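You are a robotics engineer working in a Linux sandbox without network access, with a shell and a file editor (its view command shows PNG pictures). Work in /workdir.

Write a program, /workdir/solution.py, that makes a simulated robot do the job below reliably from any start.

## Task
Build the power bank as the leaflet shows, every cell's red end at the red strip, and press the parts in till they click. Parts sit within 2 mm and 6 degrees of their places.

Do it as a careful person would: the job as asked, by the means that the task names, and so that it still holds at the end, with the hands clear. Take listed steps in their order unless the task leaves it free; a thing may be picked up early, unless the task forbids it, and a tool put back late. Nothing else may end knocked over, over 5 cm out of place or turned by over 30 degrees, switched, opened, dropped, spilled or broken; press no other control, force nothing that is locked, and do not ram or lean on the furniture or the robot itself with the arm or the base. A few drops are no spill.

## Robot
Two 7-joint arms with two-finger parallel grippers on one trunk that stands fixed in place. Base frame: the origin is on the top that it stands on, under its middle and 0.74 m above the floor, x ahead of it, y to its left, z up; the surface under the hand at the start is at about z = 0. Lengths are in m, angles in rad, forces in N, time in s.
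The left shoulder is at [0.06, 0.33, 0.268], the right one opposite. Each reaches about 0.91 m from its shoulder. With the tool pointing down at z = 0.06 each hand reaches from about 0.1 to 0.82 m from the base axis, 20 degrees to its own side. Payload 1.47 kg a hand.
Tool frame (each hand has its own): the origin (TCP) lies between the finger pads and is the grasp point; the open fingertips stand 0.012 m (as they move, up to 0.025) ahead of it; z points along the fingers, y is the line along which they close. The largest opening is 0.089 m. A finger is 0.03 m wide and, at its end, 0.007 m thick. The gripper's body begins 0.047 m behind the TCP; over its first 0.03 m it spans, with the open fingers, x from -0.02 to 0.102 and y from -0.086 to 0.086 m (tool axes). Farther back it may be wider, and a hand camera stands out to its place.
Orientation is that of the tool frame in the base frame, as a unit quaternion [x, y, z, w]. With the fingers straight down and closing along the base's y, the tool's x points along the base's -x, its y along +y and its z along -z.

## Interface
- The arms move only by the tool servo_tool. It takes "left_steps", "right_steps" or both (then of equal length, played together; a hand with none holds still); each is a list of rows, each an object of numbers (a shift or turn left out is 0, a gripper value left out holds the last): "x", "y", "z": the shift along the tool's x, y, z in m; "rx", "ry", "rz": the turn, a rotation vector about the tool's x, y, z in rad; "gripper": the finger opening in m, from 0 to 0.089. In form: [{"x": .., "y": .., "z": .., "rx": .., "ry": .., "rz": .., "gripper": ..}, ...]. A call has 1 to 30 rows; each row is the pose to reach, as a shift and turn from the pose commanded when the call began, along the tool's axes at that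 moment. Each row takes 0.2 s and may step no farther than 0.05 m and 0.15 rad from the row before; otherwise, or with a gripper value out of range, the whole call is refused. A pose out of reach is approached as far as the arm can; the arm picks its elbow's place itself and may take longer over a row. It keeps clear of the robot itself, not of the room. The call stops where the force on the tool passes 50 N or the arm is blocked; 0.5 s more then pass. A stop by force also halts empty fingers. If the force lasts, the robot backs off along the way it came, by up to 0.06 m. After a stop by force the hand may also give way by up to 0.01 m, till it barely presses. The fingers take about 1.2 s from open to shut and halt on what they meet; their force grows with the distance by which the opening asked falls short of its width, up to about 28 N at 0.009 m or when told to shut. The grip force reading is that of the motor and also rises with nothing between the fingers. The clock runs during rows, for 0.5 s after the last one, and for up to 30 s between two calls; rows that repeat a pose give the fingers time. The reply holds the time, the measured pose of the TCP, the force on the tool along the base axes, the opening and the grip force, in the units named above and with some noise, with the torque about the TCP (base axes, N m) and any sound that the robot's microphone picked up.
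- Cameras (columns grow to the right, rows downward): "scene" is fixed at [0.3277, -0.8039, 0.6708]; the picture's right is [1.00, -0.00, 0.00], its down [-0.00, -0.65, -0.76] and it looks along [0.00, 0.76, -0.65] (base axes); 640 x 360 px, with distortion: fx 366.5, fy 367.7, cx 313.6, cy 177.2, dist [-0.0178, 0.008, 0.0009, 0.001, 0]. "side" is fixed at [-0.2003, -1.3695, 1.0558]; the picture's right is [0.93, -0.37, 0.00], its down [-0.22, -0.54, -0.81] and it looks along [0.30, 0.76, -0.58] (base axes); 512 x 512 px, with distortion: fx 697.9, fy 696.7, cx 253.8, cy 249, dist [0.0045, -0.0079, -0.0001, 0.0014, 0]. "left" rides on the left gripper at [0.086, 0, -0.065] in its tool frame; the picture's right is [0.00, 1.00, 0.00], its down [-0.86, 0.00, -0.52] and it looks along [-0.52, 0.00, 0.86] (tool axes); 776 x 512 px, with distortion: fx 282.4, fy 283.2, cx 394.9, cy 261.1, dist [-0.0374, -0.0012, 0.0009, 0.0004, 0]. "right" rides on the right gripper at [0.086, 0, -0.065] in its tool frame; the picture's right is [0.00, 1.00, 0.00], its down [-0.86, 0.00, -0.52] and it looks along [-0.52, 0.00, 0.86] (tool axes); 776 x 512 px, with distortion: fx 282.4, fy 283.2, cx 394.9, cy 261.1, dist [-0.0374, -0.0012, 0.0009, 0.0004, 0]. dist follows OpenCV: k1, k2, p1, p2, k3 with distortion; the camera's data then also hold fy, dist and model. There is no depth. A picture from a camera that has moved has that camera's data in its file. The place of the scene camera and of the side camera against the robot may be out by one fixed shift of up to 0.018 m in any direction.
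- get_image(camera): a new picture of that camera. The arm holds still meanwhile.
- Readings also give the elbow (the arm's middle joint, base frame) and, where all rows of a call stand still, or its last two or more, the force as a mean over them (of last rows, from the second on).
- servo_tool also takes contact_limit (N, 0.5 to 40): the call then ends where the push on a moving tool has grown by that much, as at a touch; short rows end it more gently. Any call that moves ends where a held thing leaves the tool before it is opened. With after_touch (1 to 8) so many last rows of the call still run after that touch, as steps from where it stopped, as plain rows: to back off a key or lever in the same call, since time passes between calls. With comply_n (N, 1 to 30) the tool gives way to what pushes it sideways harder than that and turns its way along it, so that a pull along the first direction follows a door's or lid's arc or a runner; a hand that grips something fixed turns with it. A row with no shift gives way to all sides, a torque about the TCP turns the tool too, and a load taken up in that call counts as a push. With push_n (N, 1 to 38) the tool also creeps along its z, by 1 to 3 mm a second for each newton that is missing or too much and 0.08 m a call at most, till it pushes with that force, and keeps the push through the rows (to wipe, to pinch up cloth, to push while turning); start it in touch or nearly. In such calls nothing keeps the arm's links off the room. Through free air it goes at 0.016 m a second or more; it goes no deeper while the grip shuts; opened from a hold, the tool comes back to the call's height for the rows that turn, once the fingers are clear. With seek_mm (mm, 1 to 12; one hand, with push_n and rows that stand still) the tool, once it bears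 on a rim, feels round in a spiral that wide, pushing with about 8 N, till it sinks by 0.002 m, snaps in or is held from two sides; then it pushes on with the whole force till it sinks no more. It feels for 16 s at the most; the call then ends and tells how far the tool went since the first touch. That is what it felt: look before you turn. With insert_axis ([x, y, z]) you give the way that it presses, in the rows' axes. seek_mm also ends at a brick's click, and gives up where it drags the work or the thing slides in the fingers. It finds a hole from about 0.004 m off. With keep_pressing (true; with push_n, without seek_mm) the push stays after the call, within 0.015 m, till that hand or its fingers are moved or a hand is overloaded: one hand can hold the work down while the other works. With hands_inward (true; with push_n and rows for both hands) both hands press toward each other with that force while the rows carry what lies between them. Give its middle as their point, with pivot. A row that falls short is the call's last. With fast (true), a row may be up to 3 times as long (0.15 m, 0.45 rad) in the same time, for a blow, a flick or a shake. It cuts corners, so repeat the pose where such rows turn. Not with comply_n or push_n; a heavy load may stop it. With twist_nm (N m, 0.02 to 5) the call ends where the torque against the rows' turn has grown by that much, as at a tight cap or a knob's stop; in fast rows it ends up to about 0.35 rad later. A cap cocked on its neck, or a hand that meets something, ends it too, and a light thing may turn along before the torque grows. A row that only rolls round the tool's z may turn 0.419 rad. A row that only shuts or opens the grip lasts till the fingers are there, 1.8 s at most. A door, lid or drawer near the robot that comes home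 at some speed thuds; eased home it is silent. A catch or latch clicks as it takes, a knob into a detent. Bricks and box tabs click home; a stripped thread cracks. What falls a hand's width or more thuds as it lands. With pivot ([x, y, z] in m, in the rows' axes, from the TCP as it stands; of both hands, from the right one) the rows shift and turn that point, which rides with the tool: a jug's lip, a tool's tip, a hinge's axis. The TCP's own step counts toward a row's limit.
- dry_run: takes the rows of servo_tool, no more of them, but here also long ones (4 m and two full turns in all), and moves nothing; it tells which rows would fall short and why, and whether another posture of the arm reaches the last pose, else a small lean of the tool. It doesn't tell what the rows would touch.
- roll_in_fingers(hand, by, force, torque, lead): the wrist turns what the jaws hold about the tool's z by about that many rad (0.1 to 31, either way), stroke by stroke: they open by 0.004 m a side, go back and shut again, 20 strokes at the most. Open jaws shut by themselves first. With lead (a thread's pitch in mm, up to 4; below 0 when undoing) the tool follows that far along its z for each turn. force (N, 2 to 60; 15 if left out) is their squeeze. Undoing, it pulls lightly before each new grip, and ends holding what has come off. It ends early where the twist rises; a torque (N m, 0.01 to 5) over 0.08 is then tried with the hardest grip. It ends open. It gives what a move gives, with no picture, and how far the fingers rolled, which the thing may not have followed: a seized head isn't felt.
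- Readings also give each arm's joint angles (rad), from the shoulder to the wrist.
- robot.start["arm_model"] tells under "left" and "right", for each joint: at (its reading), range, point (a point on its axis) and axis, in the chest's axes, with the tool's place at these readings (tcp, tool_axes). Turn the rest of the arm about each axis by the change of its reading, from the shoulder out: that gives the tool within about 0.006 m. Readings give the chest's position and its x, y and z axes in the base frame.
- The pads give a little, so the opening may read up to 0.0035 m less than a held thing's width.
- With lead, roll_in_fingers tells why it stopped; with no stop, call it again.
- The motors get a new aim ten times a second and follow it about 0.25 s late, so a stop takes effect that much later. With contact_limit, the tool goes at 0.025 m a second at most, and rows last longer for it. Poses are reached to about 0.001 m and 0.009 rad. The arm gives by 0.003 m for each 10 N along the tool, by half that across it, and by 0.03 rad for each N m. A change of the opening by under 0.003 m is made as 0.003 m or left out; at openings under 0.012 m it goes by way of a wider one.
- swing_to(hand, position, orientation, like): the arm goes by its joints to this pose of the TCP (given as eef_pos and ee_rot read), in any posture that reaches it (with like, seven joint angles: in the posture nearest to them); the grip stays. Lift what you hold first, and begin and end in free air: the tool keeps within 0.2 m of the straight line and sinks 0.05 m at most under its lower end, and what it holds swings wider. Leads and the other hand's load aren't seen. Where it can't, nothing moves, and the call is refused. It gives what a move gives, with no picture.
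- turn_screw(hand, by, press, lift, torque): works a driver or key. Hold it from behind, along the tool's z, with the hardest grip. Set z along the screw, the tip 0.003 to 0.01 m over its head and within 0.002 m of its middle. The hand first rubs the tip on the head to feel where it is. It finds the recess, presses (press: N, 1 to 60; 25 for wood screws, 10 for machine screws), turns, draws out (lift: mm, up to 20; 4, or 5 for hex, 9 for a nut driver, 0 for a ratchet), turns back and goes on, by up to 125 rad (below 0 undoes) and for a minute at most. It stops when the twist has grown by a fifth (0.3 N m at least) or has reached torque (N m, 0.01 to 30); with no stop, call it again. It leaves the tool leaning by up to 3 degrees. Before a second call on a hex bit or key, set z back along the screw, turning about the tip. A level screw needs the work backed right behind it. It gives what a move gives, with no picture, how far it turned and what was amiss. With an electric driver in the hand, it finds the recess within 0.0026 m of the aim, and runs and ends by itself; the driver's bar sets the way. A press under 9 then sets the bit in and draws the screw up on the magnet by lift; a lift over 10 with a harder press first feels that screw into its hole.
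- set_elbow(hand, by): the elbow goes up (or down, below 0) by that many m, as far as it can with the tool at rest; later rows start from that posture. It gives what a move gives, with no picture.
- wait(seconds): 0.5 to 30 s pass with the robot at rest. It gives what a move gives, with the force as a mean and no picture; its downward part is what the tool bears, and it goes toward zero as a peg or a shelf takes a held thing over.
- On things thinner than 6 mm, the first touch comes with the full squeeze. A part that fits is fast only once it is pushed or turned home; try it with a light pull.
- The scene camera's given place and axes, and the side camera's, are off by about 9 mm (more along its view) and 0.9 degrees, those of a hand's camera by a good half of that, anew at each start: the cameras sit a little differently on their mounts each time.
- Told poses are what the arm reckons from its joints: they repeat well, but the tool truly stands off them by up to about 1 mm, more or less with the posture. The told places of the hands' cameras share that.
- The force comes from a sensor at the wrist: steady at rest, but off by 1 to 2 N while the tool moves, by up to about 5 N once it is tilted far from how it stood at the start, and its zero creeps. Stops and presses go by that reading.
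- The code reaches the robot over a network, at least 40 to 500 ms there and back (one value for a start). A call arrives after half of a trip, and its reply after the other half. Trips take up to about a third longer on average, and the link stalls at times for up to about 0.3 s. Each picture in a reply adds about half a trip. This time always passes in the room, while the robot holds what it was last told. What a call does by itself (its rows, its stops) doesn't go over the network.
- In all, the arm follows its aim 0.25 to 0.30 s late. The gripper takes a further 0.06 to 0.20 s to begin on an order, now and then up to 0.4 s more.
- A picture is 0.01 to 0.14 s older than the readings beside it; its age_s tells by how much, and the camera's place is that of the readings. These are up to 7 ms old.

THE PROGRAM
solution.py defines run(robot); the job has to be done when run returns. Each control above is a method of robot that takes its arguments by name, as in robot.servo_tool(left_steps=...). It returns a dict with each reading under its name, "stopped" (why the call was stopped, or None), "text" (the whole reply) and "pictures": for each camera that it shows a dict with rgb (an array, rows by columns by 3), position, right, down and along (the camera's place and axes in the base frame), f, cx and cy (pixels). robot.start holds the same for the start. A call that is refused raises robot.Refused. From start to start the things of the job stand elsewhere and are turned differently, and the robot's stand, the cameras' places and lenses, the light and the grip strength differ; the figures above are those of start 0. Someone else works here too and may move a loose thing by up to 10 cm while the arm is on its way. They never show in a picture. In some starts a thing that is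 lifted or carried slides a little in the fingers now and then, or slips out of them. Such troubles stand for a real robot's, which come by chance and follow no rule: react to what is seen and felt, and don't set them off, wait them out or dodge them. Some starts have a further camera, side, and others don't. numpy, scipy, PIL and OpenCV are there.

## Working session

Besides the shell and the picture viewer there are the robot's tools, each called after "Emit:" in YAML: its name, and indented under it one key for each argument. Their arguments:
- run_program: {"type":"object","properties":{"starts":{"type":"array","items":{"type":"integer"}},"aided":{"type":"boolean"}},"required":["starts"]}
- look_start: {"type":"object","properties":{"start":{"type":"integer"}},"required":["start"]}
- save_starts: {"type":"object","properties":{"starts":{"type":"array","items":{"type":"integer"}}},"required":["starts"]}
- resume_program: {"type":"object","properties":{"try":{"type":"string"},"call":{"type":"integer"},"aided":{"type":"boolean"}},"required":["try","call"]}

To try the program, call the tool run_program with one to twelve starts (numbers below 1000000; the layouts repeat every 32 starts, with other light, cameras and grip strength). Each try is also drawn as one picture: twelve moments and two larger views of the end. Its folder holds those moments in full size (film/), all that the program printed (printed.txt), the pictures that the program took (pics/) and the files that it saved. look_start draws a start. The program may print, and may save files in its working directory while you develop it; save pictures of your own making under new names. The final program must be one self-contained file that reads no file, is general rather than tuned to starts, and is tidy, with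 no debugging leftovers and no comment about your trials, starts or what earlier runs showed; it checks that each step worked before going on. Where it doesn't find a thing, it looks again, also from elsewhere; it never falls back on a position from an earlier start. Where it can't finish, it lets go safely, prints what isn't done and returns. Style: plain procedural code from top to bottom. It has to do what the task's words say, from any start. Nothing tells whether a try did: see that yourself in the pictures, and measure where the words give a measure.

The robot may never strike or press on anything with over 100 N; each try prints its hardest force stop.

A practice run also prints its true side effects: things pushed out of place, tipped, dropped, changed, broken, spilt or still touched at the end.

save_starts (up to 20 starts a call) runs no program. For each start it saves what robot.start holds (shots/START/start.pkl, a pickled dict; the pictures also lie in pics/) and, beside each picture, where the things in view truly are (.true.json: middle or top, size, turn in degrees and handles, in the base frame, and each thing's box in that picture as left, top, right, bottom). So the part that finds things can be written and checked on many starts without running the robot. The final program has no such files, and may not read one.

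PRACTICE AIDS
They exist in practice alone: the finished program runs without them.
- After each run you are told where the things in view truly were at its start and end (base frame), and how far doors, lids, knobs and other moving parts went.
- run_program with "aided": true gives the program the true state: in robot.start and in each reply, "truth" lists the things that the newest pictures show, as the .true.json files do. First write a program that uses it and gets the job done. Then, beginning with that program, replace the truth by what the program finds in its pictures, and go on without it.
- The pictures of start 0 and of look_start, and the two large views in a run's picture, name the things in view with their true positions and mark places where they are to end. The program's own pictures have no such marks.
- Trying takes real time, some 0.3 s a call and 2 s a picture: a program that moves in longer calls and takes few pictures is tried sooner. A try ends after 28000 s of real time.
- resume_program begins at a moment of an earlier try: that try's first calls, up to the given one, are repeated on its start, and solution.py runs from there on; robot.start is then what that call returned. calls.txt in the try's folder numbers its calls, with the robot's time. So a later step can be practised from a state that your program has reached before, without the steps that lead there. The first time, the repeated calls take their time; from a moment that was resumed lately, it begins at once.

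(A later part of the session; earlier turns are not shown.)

```bash
cd /workdir; cat src/c_see.py src/d_case.py src/e_fit.py
```

```text
# ---------------------------------------------------------------- pictures

# Hue and its tolerance in degrees, least and most saturation, least and most brightness against the table.
PAINTS = {
    "red": (355, 13, 0.33, 2, 0.15, 9),
    "orange": (18, 14, 0.3, 2, 0.2, 9),
    "wood": (32, 12, 0.2, 0.62, 0.2, 9),
    "yellow": (51, 11, 0.35, 2, 0.3, 9),
    "green": (147, 25, 0.25, 2, 0.2, 9),
    "purple": (265, 25, 0.38, 2, 0.15, 9),
    "navy": (226, 11, 0.35, 2, 0.1, 0.65),
    "white": (0, 999, -1, 0.35, 0.5, 9),
    "grey": (0, 999, -1, 0.32, 0.18, 9),
    "dark": (0, 999, -1, 0.4, -1, 0.6),
}


def share_of(paint, colours):
    """How much each pixel looks like the paint, from 0 to 1."""
    middle, tolerance, *limits = PAINTS[paint]
    hue, saturation, brightness = cv2.split(cv2.cvtColor(colours, cv2.COLOR_RGB2HSV))
    margins = [(tolerance - np.abs((hue - middle + 180) % 360 - 180)) / (0.6 * tolerance),
               (saturation - limits[0]) / 0.15, (limits[1] - saturation) / 0.15,
               (brightness - limits[2]) / 0.15, (limits[3] - brightness) / 0.15]
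    return np.clip(np.min(margins, axis=0) + 0.5, 0, 1)


def take_view(hand):
    picture = world["robot"].get_image(camera=hand)["pictures"][hand]
    told = np.eye(4)
    told[:3] = np.column_stack([picture[key] for key in ("right", "down", "along", "position")])
    return {"hand": hand, "rgb": picture["rgb"], "told": told, "tool": measured(hand), "gap": opening(hand),
            "focal": np.array([picture["f"], picture["fy"]]), "centre": np.array([picture["cx"], picture["cy"]]),
            "dist": np.array(picture["dist"], float)}


def colours_of(view):
    return view["rgb"].astype(np.float32) / world["table colour"][view["hand"]]


def camera_of(view):
    mount = world["mount"][view["hand"]]
    return view["told"] @ pose(mount[:3], mount[3:])


def project(view, points, camera=None):
    local = apply(inverse(camera_of(view) if camera is None else camera), points)
    x, y = (np.clip(local[..., k] / np.maximum(local[..., 2], 1e-4), -1.8, 1.8) for k in (0, 1))
    k1, k2, p1, p2, k3 = view["dist"]
    square = x * x + y * y
    gain = 1 + square * (k1 + square * (k2 + square * k3))
    bent = np.stack([x * gain + 2 * p1 * x * y + p2 * (square + 2 * x * x),
                     y * gain + 2 * p2 * x * y + p1 * (square + 2 * y * y)], -1)
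    return bent * view["focal"] + view["centre"]


def sample(image, pixels):
    return cv2.remap(image, pixels.astype(np.float32), None, cv2.INTER_LINEAR)


def corners(xs, ys, zs):
    return np.array([(x, y, z) for x in xs for y in ys for z in zs], float)


def blot(mask, view, points):
    cv2.fillConvexPoly(mask, cv2.convexHull(np.round(project(view, points)).astype(np.int32)), 0)


def unhidden(view, margin=1.5 * MM):
    """1 where the picture shows the room, 0 where it shows the gripper."""
    mask = np.ones(view["rgb"].shape[:2], np.float32)
    inner, tip, wide = view["gap"] / 2 - margin, tip_reach(view["gap"]) + margin, 0.015 + margin
    for side in (-1, 1):
        outer = inner + 2 * margin
        finger = np.r_[corners((-wide, wide), (side * inner, side * (outer + 0.008)), [tip]),
                       corners((-wide, wide), (side * inner, side * (outer + 0.014)), [tip - 0.04])]
        knuckle = corners((-wide, wide), (side * inner, side * (outer + 0.03)), (tip - 0.036, tip - 0.07))
        blot(mask, view, apply(view["tool"], finger))
        blot(mask, view, apply(view["tool"], knuckle))
    blot(mask, view, apply(view["tool"], corners([0.03], (-0.07, 0, 0.07), (-0.044 + margin, -0.07))))
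    return mask


def grid(frame, half_size, step):
    xs, ys = (np.arange(-round(half / step), round(half / step) + 1) * step for half in half_size)
    return apply(frame, np.stack([*np.meshgrid(xs, ys), np.zeros((len(ys), len(xs)))], -1))


def table_colour(views):
    """The table is grey and fills most of the working area: that gives a camera's colour cast and brightness."""
    points = grid(flat(0.28, 0, 0, 0), (0.2, 0.5), 0.008)
    pixels = [sample(view["rgb"], project(view, points))[sample(unhidden(view, 0.008), project(view, points)) > 0.9]
              for view in views]
    logs = np.log(np.concatenate(pixels) + 1.0)
    logs = logs[logs.min(1) > np.log(45)]
    tint = logs - logs.mean(1, keepdims=True)
    cast = np.zeros(3)
    for tolerance in (0.25, 0.12, 0.06):
        near = np.abs(tint - cast).max(1) < tolerance
        cast = np.median(tint[near], axis=0)
    return np.exp(cast + np.median(logs[near].mean(1))).astype(np.float32)


def paint_maps(views, points, paints):
    """The share of each paint at the points, as a mean over the views that counts near and steep ones most."""
    sums, total = np.zeros((len(paints), *points.shape[:2]), np.float32), 1e-3
    for view in views:
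        pixels, offset = project(view, points), camera_of(view)[:3, 3] - points
        weight = sample(unhidden(view, 0.004), pixels) * (offset[..., 2] / (offset ** 2).sum(-1)) ** 2
        colours = sample(colours_of(view), pixels)
        sums += [weight * share_of(paint, colours) for paint in paints]
        total = total + weight
    return (sums / total).astype(np.float32)


def top_view_kernel(thing, paint, yaw, extent):
    """Weights that give the paint's mean share on the thing, turned by the yaw, less its share round it."""
    local = grid(flat(0, 0, 0, -yaw), (extent, extent), thing["grain"] * MM)[..., :2] / MM
    box = lambda half, centre: np.clip((half - np.abs(local - centre)) / thing["grain"] + 0.5, 0, 1).prod(-1)
    shape = np.zeros(local.shape[:2])
    for patch_paint, half, centre in thing["top view"]:
        shape += box(half, centre) * ((patch_paint == paint) - shape)
    rest = box(np.add(thing["half size"], 8), 0) - shape
    thin = min(thing["half size"]) < 3
    return (shape / shape.sum() - (1.8 if thin else 1) * rest / rest.sum()).astype(np.float32)


def find(name, views, middle, half_size, count=1, taken=(), yaws=None):
    """Slides and turns the thing's top view over an area; gives its likeliest poses outside the things already taken."""
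    thing = THINGS[name]
    step, extent = thing["grain"] * MM, (np.hypot(*thing["half size"]) + 12) * MM
    paints = sorted({patch[0] for patch in thing["top view"]} & set(PAINTS))
    points = grid(flat(*middle, 0, 0), np.add(half_size, extent), step)
    if yaws is None:
        yaws = np.linspace(0, 2 * np.pi, 8 * int(np.clip(0.5 * extent / step, 4, 15)), endpoint=False)
        yaws = yaws[:len(yaws) // 2] if thing.get("symmetric") else yaws
    best, best_rest = np.full(points.shape[:2], -9.0), np.zeros((*points.shape[:2], 2))
    for height in thing["heights"]:
        maps = paint_maps(views, points + (0, 0, (height - thing.get("below", 0)) * MM), paints)
        for yaw in yaws:
            score = np.mean([cv2.filter2D(shares, -1, top_view_kernel(thing, paint, yaw, extent), borderType=cv2.BORDER_CONSTANT)
                             for paint, shares in zip(paints, maps)], axis=0)
            best_rest[score > best] = height * MM, yaw
            best = np.maximum(best, score)
    best[(np.abs(points[..., :2] - middle) > half_size).any(-1)] = -9
    found, taken = [], list(taken)
    while len(found) < count:
        for other, place in taken:
            best[(np.abs(apply(inverse(place), points)[..., :2]) / MM < np.add(THINGS[other]["half size"], 6)).all(-1)] = -9
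        at = np.unravel_index(best.argmax(), best.shape)
        if best[at] < thing["least score"]:
            break
        found.append(flat(*points[at][:2], *best_rest[at]))
        note_score(name, best[at], found[-1])
        taken = [(name, found[-1])]
    return found


# ---------------------------------------------------------------- the case

# Printed marks on the case's floor and the screws of its jig, in mm in the case's frame.
MARKS = ([("plus", x, 22, 14.3) for x in BAYS] + [("minus", x, -22, 14.3) for x in BAYS]
         + [("screw", x, y, 12.3) for x in (-60, 60) for y in (-51, 51)])
MARK_PLACES = np.array([mark[1:] for mark in MARKS]) * MM


def sight_marks(view, case, reach, clear):
    """Looks for the marks near where this pose of the case has them; gives their numbers and pixels."""
    step = 0.4 * MM
    plane = raised(case, 0.015)
    points = grid(plane, (0.125, 0.08), step)
    pixels = project(view, points)
    logs, seen = np.log(sample(colours_of(view), pixels) + 0.06), sample(clear, pixels)
    x, y = np.abs(grid(np.eye(4), (5.6 * MM, 5.6 * MM), step)[..., :2] / MM).transpose(2, 0, 1)
    stroke = np.clip(np.minimum(4.1 - x, 1.1 - y) / 0.4 + 0.5, 0, 1)
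    looks = {"plus": (logs[..., 0] - logs[..., 1], np.maximum(stroke, stroke.T)),
             "minus": (logs.mean(-1), stroke[6:-6]),
             "screw": (logs[..., 2], np.clip((3.5 - np.hypot(x, y)) / 0.4 + 0.5, 0, 1))}
    matches = {}
    for kind, (channel, shape) in looks.items():
        shape = cv2.GaussianBlur(shape.astype(np.float32), (0, 0), 1.0)
        match = np.nan_to_num(cv2.matchTemplate(channel, shape, cv2.TM_CCOEFF_NORMED))
        match = np.pad(match, [(size // 2, size // 2) for size in shape.shape])
        matches[kind] = np.clip(match, 0, 1) * (cv2.erode(seen, np.ones((21, 21))) > 0.9)
    eye = apply(inverse(plane), camera_of(view)[:3, 3])
    rays = MARK_PLACES - [0, 0, 0.015] - eye
    expected = np.round((eye - rays * eye[2] / rays[:, 2:])[:, 1::-1] / step).astype(int) + np.array(seen.shape) // 2
    window = lambda image, at, half: image[at[0] - half:at[0] + half + 1, at[1] - half:at[1] + half + 1]
    peak = lambda image: np.array(np.unravel_index(image.argmax(), image.shape)) - image.shape[0] // 2
    votes = {kind: cv2.dilate(match ** 4, np.ones((7, 7))) + 0.1 * match ** 4 for kind, match in matches.items()}
    expected += peak(sum(window(votes[mark[0]], at, int(reach / step)) for mark, at in zip(MARKS, expected)))
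    numbers, places = [], []
    for number, (mark, at) in enumerate(zip(MARKS, expected)):
        near = window(matches[mark[0]], at + peak(window(matches[mark[0]], at, 7)), 1)
        if near[1, 1] > 0.78 and near[1, 1] == near.max() and near.min() > 0:
            at = at + peak(window(matches[mark[0]], at, 7))
            fine = [0.5 * (a - c) / (a - 2 * b + c - 1e-9) for a, b, c in (near[1], near[:, 1])]
            numbers.append(number)
            places.append(points[at[0], at[1]] + plane[:3, :2] @ fine * step)
    return numbers, project(view, np.reshape(places, (-1, 3)))


def fit_case(view, case, reach, clear=None):
    """The pose of the case as this one view has it, and the marks that agree with it."""
    clear = unhidden(view) if clear is None else clear
    numbers, pixels = sight_marks(view, case, reach, clear)
    moved = lambda change: case @ pose(change[:3], change[3:])
    misses = lambda change: project(view, apply(moved(change), MARK_PLACES[numbers])) - pixels
    doubt = np.array([2, 2, 0.12, 0.4, 0.4, 6]) * reach
    change = least_squares(lambda x: np.r_[misses(x).ravel() / 0.3, x / doubt], np.zeros(6), loss="soft_l1", x_scale=doubt).x
    good = np.linalg.norm(misses(change), axis=1) < 1.2
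    return moved(change), np.array(numbers, int)[good], pixels[good]


def calibrate(hand, sightings, case):
    """Solves for the camera's true place on its mount and for the case; each view may be a little off besides."""
    def misses(x):
        places, result = apply(flat(x[6], x[7], 0, x[8]), MARK_PLACES), [x[:3] / 0.01, x[3:6] / 0.01]
        for (view, numbers, pixels), slack in zip(sightings, x[9:].reshape(-1, 6)):
            camera = view["told"] @ pose(x[:3] + slack[:3], x[3:6] + slack[3:])
            result += [(project(view, places[numbers], camera) - pixels).ravel() / 0.2, slack[:3] / 0.0004, slack[3:] / 0.001]
        return np.concatenate(result)

    first = np.r_[world["mount"][hand], case[:2, 3], yaw_of(case), np.zeros(6 * len(sightings))]
    x = least_squares(misses, first, loss="soft_l1", x_scale=MM).x
    world["mount"][hand] = x[:6]
    return flat(x[6], x[7], 0, x[8])


# ---------------------------------------------------------------- fine places of the parts

def cell_edges(eye):
    """A cell's flanks as seen from the eye, its far end and the border of its red end."""
    toward = np.arctan2(eye[0], eye[2])
    spread = np.arccos(min(CELL_RADIUS / np.hypot(eye[0], eye[2]), 1))
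    outward = lambda angle: np.array([np.sin(angle), 0, np.cos(angle)])
    edges = [("green", CELL_RADIUS * outward(toward + side * spread) + (0, y, 0), outward(toward + side * spread))
             for side in (-1, 1) for y in np.linspace(-29, 21, 14)]
    for angle in toward + np.linspace(-0.8, 0.8, 6):
        edges.append(("red", CELL_RADIUS * outward(angle) + (0, 24.1, 0), (0, -1, 0)))
        edges.append(("green", CELL_RADIUS * outward(angle) + (0, -32.5, 0), (0, -1, 0)))
    return edges


def rim_edges(name):
    edges = []
    for tint, half, centre in THINGS[name]["rims"]:
        for axis in (0, 1):
            along = half[1 - axis] - min(1.5, 0.5 * half[1 - axis])
            for side in (-1, 1):
                for offset in np.linspace(-along, along, int(np.clip(along, 4, 14))):
                    point, normal = np.r_[centre, 0.0], np.zeros(3)
                    point[axis] += side * half[axis]
                    point[1 - axis] += offset
                    normal[axis] = side
                    edges.append((tint, point, normal))
    return edges


def contrast(colours, tints, pixels, normals):
    """How much more of its tint each edge point has a pixel inside than a pixel outside."""
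    inside, outside = (sample(colours, pixels + side * normals) for side in (-1, 1))
    return ((inside - outside) * tints).sum(-1) / ((inside + outside).mean(-1) + 0.25)


def fit_edges(name, views, guess, frame, search, doubt, margin=1.5 * MM):
    """Moves the part from the guess till its edges lie on those in the views.

    search and doubt give, for shifts and turns about the frame's axes, how far to try and how far the guess
    may be off. Gives the pose and the share of the edge points in sight that agree with it.
    """
    moved = lambda change: frame @ pose(change[:3], change[3:6]) @ inverse(frame) @ guess
    seen = []
    for view in views:
        eye = apply(inverse(guess), camera_of(view)[:3, 3]) / MM
        tints, points, normals = zip(*(cell_edges(eye) if name == "cell" else rim_edges(name)))
        points, normals = np.array(points) * MM, np.array(normals, float)
        pixels, ahead = (project(view, apply(guess, points + shift * normals)) for shift in (0, MM))
        along = np.cross(normals, [0, 0, 1]) if name != "cell" else np.where(normals[:, 1:2] == 0, [0, 1, 0], np.cross(points, [0, 1, 0]) * 100)
        tangent = project(view, apply(guess, points + MM * along)) - pixels
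        across = tangent[:, ::-1] * [1, -1] / np.linalg.norm(tangent, axis=1, keepdims=True)
        across *= np.sign((across * (ahead - pixels)).sum(1, keepdims=True))
        clear = sample(unhidden(view, margin), pixels[None])[0] > 0.99
        if clear.any():
            colours = cv2.GaussianBlur(colours_of(view), (0, 0), 0.6)
            seen.append((view, colours, np.array([TINTS[tint] for tint in tints])[clear], points[clear], across[clear]))
    if not seen:
        return guess, 0.0

    lever = max(THINGS[name]["half size"]) * MM
    steps = [0.8 * MM] * 3 + [0.8 * MM / lever] * 3
    ranges = [np.arange(-int(span / step), int(span / step) + 1) * step for span, step in zip(search, steps)]
    changes = np.stack(np.meshgrid(*ranges), -1).reshape(-1, 6)
    turns = Rotation.from_rotvec(changes[:, 3:]).as_matrix()
    score = -0.02 * ((changes / np.maximum(doubt, search)) ** 2).sum(1)
    for view, colours, tints, points, across in seen:
        tried = apply(inverse(frame) @ guess, points) @ turns.transpose(0, 2, 1) + changes[:, None, :3]
        score += np.tanh(contrast(colours, tints, project(view, apply(frame, tried)), 1.3 * across) / 0.2).sum(1) / 3
    change = changes[score.argmax()]

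    # Further unknowns: how far blur moves all edges outward, and a shift of each view but the last,
    # as the arm's own errors change with its pose.
    offsets = np.arange(-3, 3.01, 0.25)
    unknowns = np.r_[change, np.zeros(1 + 3 * len(seen))]
    scale = np.r_[doubt, 1.0, np.full(3 * len(seen) - 3, 0.15 * MM), np.full(3, 1e-6)]
    edge_pixels = lambda x: [project(view, apply(moved(x), points) + slack)
                             for (view, _, _, points, _), slack in zip(seen, x[7:].reshape(-1, 3))]
    for _ in range(2):
        targets = []
        for pixels, (_, colours, tints, _, across) in zip(edge_pixels(unknowns), seen):
            profile = contrast(colours, tints, pixels + offsets[:, None, None] * across, across)
            strength = profile.max(0)
            crest = np.maximum(profile - 0.7 * strength, 0) + 1e-9
            sharp = (strength > 0.04) & (np.abs(offsets[profile.argmax(0)]) < 3)
            targets.append(((pixels * across).sum(1) + offsets @ crest / crest.sum(0), sharp))
        misses = lambda x: np.concatenate([((pixels * sight[4]).sum(1) + x[6] - target)[sharp]
                                           for pixels, sight, (target, sharp) in zip(edge_pixels(x), seen, targets)])
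        unknowns = least_squares(lambda x: np.r_[misses(x) / 1.2, x / scale], unknowns, loss="soft_l1", x_scale=scale).x
    note_fit(name, seen, targets, moved(unknowns))
    return moved(unknowns), (np.abs(misses(unknowns)) < 1.3).sum() / sum(len(sharp) for _, sharp in targets)


def fit_resting(name, views, guess):
    tilt = 0.015 if name in ("cell", "cover") else 0.003
    search = [6 * MM, 6 * MM, 0, 0, 0, 3 * MM / (max(THINGS[name]["half size"]) * MM)]
    doubt = np.array([6 * MM, 6 * MM, (3 if name in ("cell", "cover") else 1.5) * MM, tilt, 1e-4 if name == "cell" else tilt, 0.2])
    guesses = [flat(*guess[:2, 3], height * MM, yaw_of(guess)) for height in THINGS[name]["heights"]]
    return max((fit_edges(name, views, guess, guess, search, doubt) for guess in guesses), key=lambda fit: fit[1])
```

```bash
cd /workdir; cat src/f_look.py src/g_plan.py src/h_work.py src/y_dbg.py
```

```text
# ---------------------------------------------------------------- looking round

def survey(radius=0.33, height=0.32, bearings=(-1.1, -0.35, 0.4, 1.2)):
    views = []
    for hand in sorted(HANDS, key=world["parked"].get):
        for bearing in sorted(bearings, reverse=world["parked"][hand]):
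            travel(hand, from_polar(hand, radius, bearing * OUTER_SIDE[hand], height, 0.0, lean_in=-0.1), 0.089)
            views.append(take_view(hand))
    world["survey"] = views


def look_at_case(hand, jig):
    """Views the case from all sides, which also calibrates this hand's camera; tells whether that worked."""
    radius, bearing = to_polar(hand, pointing_down(*jig[:3, 3], 0), 0)[:2]
    sightings, case = [], None
    for twist, height in ((0.0, 0.2), (-2.3, 0.13), (-0.8, 0.11), (0.8, 0.13), (2.3, 0.11)):
        travel(hand, from_polar(hand, np.clip(radius, 0.26, 0.66), bearing, height, twist), 0.089)
        view = take_view(hand)
        if case is None:
            seen = find("jig", [view], jig[:2, 3], (0.03, 0.03), yaws=yaw_of(jig) + np.radians(np.arange(-6, 7)))
            guesses = [flat(*place[:2, 3], 0, yaw_of(place) + turn) for place in seen for turn in (0, np.pi)]
        else:
            guesses = [case]
        fits = [fit_case(view, fit_case(view, guess, 0.014)[0], 0.003) for guess in guesses]
        for place, numbers, pixels in sorted(fits, key=lambda fit: -len(fit[1]))[:1]:
            if len(numbers) >= 9:
                sightings.append((view, numbers, pixels))
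                case = world["case"][hand] = calibrate(hand, sightings, place)
    note("case", hand, [len(s[1]) for s in sightings], None if case is None else np.r_[case[:2, 3] * 1000, np.degrees(yaw_of(case))])
    return len(sightings) >= 3


def find_case():
    for radius, height in ((0.33, 0.32), (0.30, 0.24)):
        survey(radius, height)
        world["table colour"] = {hand: table_colour([view for view in world["survey"] if view["hand"] == hand]) for hand in HANDS}
        for jig in find("jig", world["survey"], (0.28, 0), (0.2, 0.5)):
            world["front"] = jig[0, 3] + 0.08
            if all([look_at_case(hand, jig) for hand in HANDS[::-1]]):
                world["jig"] = ("jig", raised(world["case"]["left"], jig[2, 3]))
                return True
    return False


def still_needed(name):
    return sum(part == name for part, _ in STEPS[len(world["built"]):])


def as_supplied(name, place):
    """Of a part that looks alike both ways round, takes the way that is nearer to the case's."""
    against = np.cos(yaw_of(place) - yaw_of(world["jig"][1])) < 0
    return place @ flat(0, 0, 0, np.pi) if THINGS[name].get("symmetric") and against else place


def find_loose_parts():
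    world["loose"] = []
    for name in filter(still_needed, THINGS):
        found = find(name, world["survey"], (0.26, 0), (0.25, 0.8), still_needed(name), [world["jig"]] + world["loose"])
        world["loose"] += [(name, as_supplied(name, place)) for place in found]


def look_closely(name, views, middle):
    """Renews what is known of such parts round this point, and farther round if none is there; tells whether it saw one."""
    for half in (0.035, 0.13):
        world["loose"] = [(other, place) for other, place in world["loose"]
                          if other != name or np.abs(place[:2, 3] - middle).max() > half - 0.005]
        count = max(still_needed(name) - sum(other == name for other, _ in world["loose"]), 1)
        fits = [fit_resting(name, views, place)
                for place in find(name, views, middle, (half, half), count, [world["jig"]] + world["loose"])]
        note_close(name, half, fits)
        found = [(name, as_supplied(name, place)) for place, support in fits if support > 0.55]
        world["loose"] += found
        if found:
            return True
    return False


# ---------------------------------------------------------------- choosing a grasp

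GRIPPER_BODY = np.r_[corners([0.105], (-0.03, 0.03), [-0.05]), corners((-0.02, 0.02), (-0.065, 0.065), [-0.047])]
FINGER_PLAY = 0.006


def lowest_fingertip(tool, width):
    outer = width / 2 + FINGER_PLAY + 0.007
    return apply(tool, corners((-0.015, 0.015), (-outer, outer), [tip_reach(width)]))[:, 2].min()


def tip_offset(hand, tool):
    return apply(tool, (0, 0, 0.025))[:2] - SHOULDER[hand]


def least_radius(hand, tool):
    """About how near to the arm's foot the fingertips get with the tool turned like this."""
    _, _, _, twist, _, lean_in = to_polar(hand, tool, 0)
    return 0.165 - 0.15 * lean_in + 0.03 * max(-np.cos(twist), 0)


def awkwardness(hand, tool, margin=0.0):
    """0 where the arm reaches the pose with ease, more where it may not, infinite where it is not to try."""
    radius = np.linalg.norm(tip_offset(hand, tool))
    short, body = least_radius(hand, tool) + margin - radius, apply(tool, GRIPPER_BODY)
    by_trunk = np.linalg.norm(body[:, :2], axis=1).min() < 0.06
    by_other_arm = np.linalg.norm(tool[:2, 3] - SHOULDER[other_hand(hand)]) < 0.19
    if short > 0.03 or radius > 0.715 or by_trunk or by_other_arm or posture_for(hand, [tool]) is None:
        return np.inf
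    into_leaflet = (body[:, 0] - 0.4 * body[:, 2]).max() - world["front"] - 0.11
    return max(short, 0) / 0.01 + max(radius - 0.5, 0) / 0.1 + max(into_leaflet, 0) / 0.005 + 0.2 * (not suits(hand, tool, 0))


def surface_points(name, place):
    thing = THINGS[name]
    points = grid(np.eye(4), np.multiply(thing["half size"], MM), min(4, *thing["half size"]) * MM).reshape(-1, 3)
    if name == "cell":
        points[:, 2] = np.sqrt(np.maximum((CELL_RADIUS * MM) ** 2 - points[:, 0] ** 2, 0))
    else:
        points[:, 2] = thing.get("peak", 0) * MM
    return apply(place, points)


def clearance(tool, width, points):
    """How far the points are from the room that the open fingers and the gripper's body sweep on their way in."""
    x, y, z = apply(inverse(tool), points).T
    behind = tip_reach(width) - z
    fingers = np.max([np.abs(x) - 0.015, np.abs(y) - width / 2 - FINGER_PLAY - 0.0075 - 0.15 * behind, -behind], axis=0)
    body = np.max([np.abs(x - 0.041) - 0.063, np.abs(y) - 0.07, z + 0.045], axis=0)
    return min(fingers.min(), body.min())


def ways_to_hold(name):
    """All the grasps to choose from, the plainest first: (drawback, grip, tool in the part's frame, spin round a cell's axis)."""
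    ways = []
    for grip in THINGS[name]["grips"]:
        heading, width, depth, _, drawback = grip
        by_ends = name == "cell" and heading == ALONG_X
        slides = (0, -7, 7) if by_ends else (0, -12, 12, -22, 22) if name == "cell" else (0,)
        pitches = (0,) if by_ends or max(THINGS[name]["half size"]) > 40 else (0, -8, 8, -16, 16, -23, 23)
        spins = (0, -8, 8, -16, 16, -23, 23) if name == "cell" else (0,)
        for flip, slide, pitch, spin in itertools.product((0, np.pi), slides, pitches, spins):
            tips = pointing_down(THINGS[name].get("grip shift", 0) * MM * (heading == ALONG_X), 0, -depth * MM, heading + flip)
            grasp = tips @ pose((slide * MM, 0, 0), (0, np.radians(pitch), 0)) @ pose((0, 0, -tip_reach(width * MM)))
            cost = drawback + (abs(pitch) + abs(spin)) / 12 + abs(slide) / 15
            ways.append((cost, grip, grasp, pose(turn=(0, np.radians(spin), 0))))
    return sorted(ways, key=lambda way: way[0])


def choose_grasp(name, seat, margin):
    """The best hand, part and grasp, such that the arm can both take the part and put it into its seat."""
    best, ways = {"cost": np.inf}, ways_to_hold(name)
    for part in [part for part in world["loose"] if part[0] == name]:
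        place = flat(*part[1][:3, 3], yaw_of(part[1]))
        others = np.concatenate([surface_points(*other) for other in [world["jig"]] + world["loose"] if other is not part])
        others = np.r_[others[np.linalg.norm(others - place[:3, 3], axis=1) < 0.15], [(0, 0, -1)]]
        ground = place[2, 3] - THINGS[name]["depth"] * MM if name == "cell" else 0
        for (cost, grip, grasp, spin), hand in itertools.product(ways, HANDS):
            if cost >= best["cost"]:
                break
            tool, width = place @ spin @ grasp, grip[1] * MM
            too_low = ground + MM - lowest_fingertip(tool, width)
            if too_low > 2 * MM or np.linalg.norm(tip_offset(hand, tool)) > 0.72:
                continue
            cost += awkwardness(hand, tool, margin) + 1.5 * max(2 - clearance(tool, width, others) / MM, 0)
            cost += 0.3 * min(distance(world["aim"][hand], tool) / 0.15, 3)
            if cost >= best["cost"]:
                continue
            poses = [tool, hover_over(hand, tool), world["case"][hand] @ seat @ grasp]
            direct = grip[3] is not None and posture_for(hand, poses) is not None and awkwardness(hand, poses[2]) < 6
            cost += awkwardness(hand, poses[2]) if direct else 6
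            posture = posture_for(hand, poses if direct else poses[:2])
            cost += 0.5 * (posture != world["posture"][hand])
            if cost < best["cost"] and posture is not None:
                best = {"cost": cost, "hand": hand, "posture": posture, "part": part, "grip": grip, "gap": width + 2 * FINGER_PLAY, "direct": direct,
                        "tool": raised(tool, max(too_low, 0)), "held": inverse(grasp),
                        "hover": hover_over(hand, tool, 0.12 if name == "cover" else 0.085)}
    return best if best["cost"] < np.inf else None


def hover_over(hand, tool, back=0.085):
    """The pose from which the camera has the grasp in the middle of its picture, moved off the arm's foot if need be."""
    hover = tool @ pose((0, 0, -back))
    out = tip_offset(hand, hover)
    short = max(least_radius(hand, hover) + 0.02, 0.19) - np.linalg.norm(out)
    return pose(np.r_[out / np.linalg.norm(out) * max(short, 0), 0]) @ hover


def free_spot(plan):
    """A pose for setting the held part down on bare table, where it is easy to reach; or None."""
    hand, step = plan["hand"], 0.006
    points = grid(flat(0.28, 0, 0, 0), (0.24, 0.42), step)
    bare = paint_maps(world["survey"], points, ["white"])[0] > 0.6
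    for other, place in [world["jig"]] + world["loose"]:
        bare &= (np.abs(apply(inverse(place), points)[..., :2]) / MM > THINGS[other]["half size"]).any(-1)
    room = cv2.distanceTransform(np.pad(bare, 1).astype(np.uint8), cv2.DIST_L2, 5)[1:-1, 1:-1] * step
    name, best = plan["part"][0], (np.inf, None)
    wanted = max(THINGS[name]["half size"]) * MM + 0.025
    for point, space in zip(points[::4, ::4].reshape(-1, 3), room[::4, ::4].ravel()):
        for turn in (0, np.pi / 2, -np.pi / 2) if space > 0.04 and np.linalg.norm(point) > 0.17 else ():
            spot = flat(*point[:2], THINGS[name]["depth"] * MM, yaw_of(world["jig"][1]) + 0.95 * turn)
            cost = awkwardness(hand, spot @ inverse(plan["held"]), 0.06) + max(wanted - space, 0) / 0.01
            cost += 0.2 * abs(turn) + 3 * np.linalg.norm(point - world["jig"][1][:3, 3])
            if cost < best[0] and suits(hand, spot @ inverse(plan["held"]), plan["posture"]):
                best = (cost, spot)
    return best[1]


# ---------------------------------------------------------------- handling a part

def holding(plan):
    return abs(opening(plan["hand"]) - plan["grip"][1] * MM) < (2 if plan["grip"][1] < 6 else 3) * MM


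def inspect(plan):
    """Looks at the chosen part from two places, the last one right over its grasp."""
    hand, hover, (name, place) = plan["hand"], plan["hover"], plan["part"]
    asides = [hover @ pose(shift) for shift in ((-0.07, 0, 0), (0, 0.06, 0), (0, -0.06, 0))]
    asides = [aside for aside in asides if awkwardness(hand, aside, 0.02) < 0.25 + awkwardness(hand, hover, 0.02)
              and suits(hand, aside, plan["posture"])]
    views = []
    for spot in asides[:1] + [hover]:
        travel(hand, spot, max(plan["gap"], 0.06), plan["posture"])
        views.append(take_view(hand))
    return look_closely(name, views, place[:2, 3])


def approach(plan):
    near = plan["tool"] @ pose((0, 0, -0.03))
    return straight(world["aim"][plan["hand"]], near, 0.02), straight(near, plan["tool"], 0.005)


def take(plan):
    """Closes the fingers on the part and lifts it; tells whether it is held."""
    hand, tool = plan["hand"], plan["tool"]
    down, last = approach(plan)
    set_fingers(hand, plan["gap"])
    if play(hand, down):
        play(hand, last, contact_limit=5)
    short = apply(inverse(measured(hand)), tool[:3, 3])
    if np.linalg.norm(short) < 2.5 * MM:
        set_fingers(hand, 0)
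        plan["held"] = pose(short * (1, 0, 1)) @ plan["held"]
    if not holding(plan):
        set_fingers(hand, plan["gap"])
    move(hand, raised(world["aim"][hand], 0.03), 0.006)
    move(hand, hover_over(hand, raised(tool, 0.03), 0.045), 0.02)
    return holding(plan)


def sight_over_seat(plan):
    """From one picture: where the case stands for this pose of the arm, and how the part lies in the fingers."""
    hand, name = plan["hand"], plan["part"][0]
    view = take_view(hand)
    tool, clear = view["tool"], unhidden(view)
    for other, place in [(name, tool @ plan["held"])] + [(other, world["case"][hand] @ seat) for other, seat in world["built"]]:
        (x, y), z = THINGS[other]["half size"], (THINGS[other].get("peak", 0) * (other == "cell"), -THINGS[other]["depth"])
        if other in ("cell", "bar", "cover") or place[2, 3] > 0.05:
            blot(clear, view, apply(place, corners((-x, x), (-y, y), z) * MM))
    case, numbers, _ = fit_case(view, world["case"][hand], 0.002, clear)
    note_case(plan, case, numbers)
    if len(numbers) >= 2 and distance(case, world["case"][hand]) < 4 * MM:
        world["case"][hand] = flat(*case[:3, 3] * (1, 1, 0), yaw_of(case))
    pitch = 1e-5 if name == "cell" and plan["grip"][0] == ALONG_X else 0.015
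    search, doubt = [5 * MM, 0, 3 * MM, 0, 3 * pitch, 0], np.array([0.6 * MM, 0.4 * MM, 1.5 * MM, 0.003, pitch, 0.005])
    place, support = fit_edges(name, [view], tool @ plan["held"], tool @ pose((0, 0, 0.022)), search, doubt, 0)
    note_held(plan, inverse(tool) @ place, support)
    if support > 0.7:
        plan["held"] = inverse(tool) @ place
        plan["held"][1, 3] = 0


def feel_way_in(plan, entry, goal):
    """Lowers the part gently; where it meets something, tries again a little aside of the place where it got deepest."""
    hand = plan["hand"]
    pattern = [(0, 0.7), (0, -0.7), (0.9, 0), (-0.9, 0), (0, 1.4), (0, -1.4), (1.8, 0), (-1.8, 0)]
    offsets, least = [np.zeros(2)], np.inf
    while offsets:
        offset = offsets.pop(0)
        shift = pose(flat(0, 0, 0, yaw_of(goal))[:3, :2] @ offset * MM)
        if not (move(hand, shift @ entry, 0.015) and holding(plan)):
            return False
        move(hand, shift @ goal, 0.002, contact_limit=4)
        above = measured(hand)[2, 3] - goal[2, 3]
        note_in(plan, offset, above)
        if above < 2.8 * MM:
            return True
        if above < least - 3 * MM:
            offsets, least = list(offset + pattern), above
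        rise(hand, entry[2, 3] + 0.002, 0.008)
    return False


def put_in(plan, seat):
    """Takes the held part to its seat, lowers it and lets go; tells whether it went in."""
    hand, (name, _), (heading, width, _, rim, _) = plan["hand"], plan["part"], plan["grip"]
    plan["seat"] = seat
    gap = width * MM + (0.007 if name in ("board", "display") else 0.01)
    if name == "cell" and heading == ALONG_Y and not BAYS[0] + 10 < seat[0, 3] / MM < BAYS[-1] - 10:
        rim += 3.5
    seated = world["case"][hand] @ seat @ inverse(plan["held"])
    hover = raised(seated, TRAVEL_HEIGHT - seated[2, 3])
    for _ in range(3):
        if not (travel(hand, hover, posture=plan["posture"], loaded=True) and holding(plan)):
            return False
        sight_over_seat(plan)
        seated = world["case"][hand] @ seat @ inverse(plan["held"])
        goal = raised(seated, max(rim * MM - lowest_fingertip(seated, width * MM), 0.5 * MM))
        entry = raised(seated, (40 + THINGS[name]["depth"]) * MM - seat[2, 3])
        entry = raised(entry, max(goal[2, 3] + 4 * MM - entry[2, 3], 0))
        if move(hand, raised(entry, TRAVEL_HEIGHT - entry[2, 3]), 0.02) and feel_way_in(plan, entry, goal):
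            set_fingers(hand, gap)
            rise(hand, entry[2, 3] + 0.012, 0.008)
            return True
    return False


def set_down(plan):
    """Sets the held part down on bare table; tells whether it did."""
    hand, spot = plan["hand"], free_spot(plan)
    if spot is None:
        return False
    goal = spot @ inverse(plan["held"])
    if not (travel(hand, raised(goal, TRAVEL_HEIGHT - goal[2, 3]), posture=plan["posture"], loaded=True) and holding(plan)):
        return False
    move(hand, raised(goal, 0.03), 0.02)
    move(hand, raised(goal, -0.004), 0.003, contact_limit=3)
    world["loose"].append((plan["part"][0], measured(hand) @ plan["held"]))
    set_fingers(hand, plan["gap"])
    rise(hand, TRAVEL_HEIGHT, 0.015)
    return True


def press_home(hand, name, seat, clicks_before):
    """Feels with shut fingers whether the part is down in its seat, and presses it till it clicks."""
    thing = THINGS[name]
    top = apply(world["case"][hand] @ seat, (thing.get("press shift", 0) * MM, 0, thing.get("peak", 0) * MM + tip_reach(0)))
    heading = yaw_of(world["case"][hand]) + (ALONG_Y if name in ("cell", "plate") else ALONG_X)
    tool = min((pointing_down(*top, heading + flip) for flip in (0, np.pi)),
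               key=lambda tool: awkwardness(hand, tool) + distance(tool, world["aim"][hand]))
    above = raised(tool, 0.035)
    if not travel(hand, above):
        travel(hand, above, posture=0 if suits(hand, above, 0) else None)
    set_fingers(hand, 0)
    move(hand, raised(tool, 0.012), 0.015)
    touched = not move(hand, raised(tool, -0.005), 0.002, contact_limit=3)
    proud = measured(hand)[2, 3] - tool[2, 3]
    force = 0
    if touched and proud < 4 * MM:
        for force in (14, 22, 30) if thing.get("clicks") else (10,):
            play(hand, [world["aim"][hand]] * 3, push_n=force)
            if world["clicks"] > clicks_before:
                break
    note("  press", name, touched, "proud %.1f" % (proud / MM), "then %.1f" % ((measured(hand)[2, 3] - tool[2, 3]) / MM), "F", force, "clicks", world["clicks"] - clicks_before)
    move(hand, raised(tool, max(TRAVEL_HEIGHT - tool[2, 3], 0.04)), 0.02)
    note_after(hand, name, seat)
    return world["clicks"] > clicks_before if thing.get("clicks") else touched and abs(proud) < 2.5 * MM


# ---------------------------------------------------------------- the job

def build_in(name, seat):
    """Finds such a part, puts it into the seat and presses it home; tells whether that worked."""
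    margin, searches, inspected = 0.0, 0, False
    for _ in range(14):
        plan = choose_grasp(name, seat, margin)
        note_plan(name, plan)
        if plan is None:
            if searches == 3:
                return False
            survey(*[(0.33, 0.32), (0.30, 0.22), (0.38, 0.26)][searches])
            find_loose_parts()
            margin, searches, inspected = 0.0, searches + 1, False
            continue
        hand = plan["hand"]
        if not inspected or distance(plan["hover"], world["aim"][hand]) > 0.035 or plan["posture"] != world["posture"][hand]:
            inspected = inspect(plan)
            continue
        inspected = False
        if not can_reach(hand, sum(approach(plan), [])):
            margin += 0.008
            note("  no reach")
            continue
        world["loose"] = [part for part in world["loose"] if part is not plan["part"]]
        clicks = world["clicks"]
        if take(plan):
            if plan["direct"] and put_in(plan, seat):
                return press_home(hand, name, seat, clicks)
            if holding(plan) and set_down(plan):
                margin = 0.0
                continue
        note("  lost", opening(hand), measured(hand)[:3, 3] * 1000)
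        rise(hand, TRAVEL_HEIGHT)
        world["loose"] = []
    return False


def run(robot):
    start_up(robot)
    if not find_case():
        print("Not done: I could not find the case.")
        return
    find_loose_parts()
    for name, place in STEPS:
        seat = pose(np.multiply(place, MM))
        if not build_in(name, seat):
            print("Not done: the", name, "and the steps after it.")
            break
        world["built"].append((name, seat))
    for hand in HANDS:
        park(hand)


np.set_printoptions(precision=1, suppress=True, linewidth=220)
import pickle
def extra(r): return ' | '.join(l for l in r['text'].split('\n') if l.strip() and not any(l.startswith(k) for k in ('left_','right_','chest','clock','truth','left joints','right joints','stopped in row')))[:260]
def log(*a):
    with open('log.txt','a') as f: print(*a,file=f)
def note(*a):
    log(*a)
    with open('notes.txt','a') as f: print(*a,file=f)
def six(T): return np.r_[T[:3,3]*1000,np.degrees(turn_of(T))]
CALLS=[0]
def note_move(hand, miss, r, options):
    e=extra(r)
    log(' mv',CALLS[0],hand[0],'t%.0f'%r['clock'],'at',np.array(r[hand+'_eef_pos'])*1000,'miss',miss*1000,'F',np.array(r[hand+'_wrist_force']),'op %.1f'%(r[hand+'_opening']*1000),options or '','STOP' if r['stopped'] else '',e,'q',' '.join('%.1f'%q for q in r[hand+'_joint angles']))
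    if 'out of reach' in e or (r['stopped'] and not options) or ('heard' in e and 'snap' not in e): note('!!',CALLS[0],hand,e[:150],r['stopped'])
def note_swing(hand, like, tool):
    r=world['reply'];log(' swing',CALLS[0],hand[0],'t%.0f'%r['clock'],np.round(r[hand+'_joint angles'],2).tolist(),(measured(hand)[:3,3]-tool[:3,3])*1000,extra(r))
def note_fit(*a): pass
def note_score(name,s,P): log('  found',name,'%.2f'%s,P[:3,3]*1000,'%.0f'%np.degrees(yaw_of(P)))
NAMES={'red c':'red strip','white c':'white strip','blue':'board','charge':'display','orange':'plate','white t':'lens','purple':'key','green':'cell','yellow':'bar'}
def true_of(name,near):
    T=[t for t in TRUTH[0] or [] if any(t['name'].startswith(k) and v==name for k,v in NAMES.items())]
    return min(T,key=lambda t:np.linalg.norm(np.array(t['centre'])-near)) if T else None
def versus(name,P):
    t=true_of(name,P[:3,3])
    if t is None: return ''
    c=np.array(t['centre'])+(0,0,0 if name=='cell' else THINGS[name]['depth']*MM/2)
    return 'true %s %.0f tilt %s'%(apply(inverse(P),c)*1000,np.degrees(wrap(2*(np.radians(t['yaw'])-yaw_of(P)))/2),t.get('tilt') if name!='cell' else '')
def note_close(name,half,fits): note('  close',half,*['%s %.0f s%.2f %s;'%(P[:3,3]*1000,np.degrees(yaw_of(P)),s,versus(name,P)) for P,s in fits])
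LASTPLAN=[None]
def note_plan(name,p):
    TAG[0]=name
    if p is None: return note('plan',name,None)
    pol=to_polar(p['hand'],p['tool'],0)
    note('plan',name,'call',CALLS[0],'t%.0f'%world['reply']['clock'],p['hand'],'cost %.1f'%p['cost'],'w',p['grip'][1],'p%d'%p['posture'],'' if p['direct'] else 'FETCH',p['part'][1][:3,3]*1000,'r%.0f tw%.1f lean %.2f %.2f'%(np.linalg.norm(tip_offset(p['hand'],p['tool']))*1000,pol[3],pol[4],pol[5]))
    LASTPLAN[0]=p
def note_case(p,case,numbers): note('  case',len(numbers),six(inverse(world['case'][p['hand']])@case)[[0,1,2,5]],'view',len(_VIEWS)-1)
def note_held(p,held,s): note('  held',six(inverse(p['held'])@held),'s%.2f'%s,'op %.1f'%(opening(p['hand'])*1000),versus(p['part'][0],measured(p['hand'])@p['held']))
def note_truth(p,tag,seat): pass
def note_in(p,offset,above): note('  in',offset,'above %.1f'%(above*1000),six(inverse(world['case'][p['hand']]@p['seat'])@measured(p['hand'])@p['held'])[[0,1,2,5]],'call',CALLS[0])
def note_after(hand,name,seat):
    TAG[0]='after '+name;take_view(hand);note('  after',versus(name,world['case'][hand]@seat))
_VIEWS=[];_take=take_view;TAG=['']
def take_view(hand):
    v=_take(hand);d={k:x for k,x in v.items() if k!='rgb'};d['tag']=TAG[0];d['truth']=TRUTH[0];d['mount']=world['mount'][hand].copy();d['call']=CALLS[0]
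    d['case']=dict(world['case']);d['plan']=dict(LASTPLAN[0] or {});d['built']=list(world['built']);d['loose']=list(world['loose'])
    _VIEWS.append(d);pickle.dump(_VIEWS,open('views.pkl','wb'));log(' view',len(_VIEWS)-1,hand,TAG[0]);return v
TRUTH=[None];_start=start_up
class _Spy:
    def __init__(s,r): s.r=r
    def __getattr__(s,k):
        if k!='start': CALLS[0]+=1
        return getattr(s.r,k)
    def get_image(s,**k):
        CALLS[0]+=1;r=s.r.get_image(**k);TRUTH[0]=r.get('truth');return r
def start_up(robot): _start(_Spy(robot))
```

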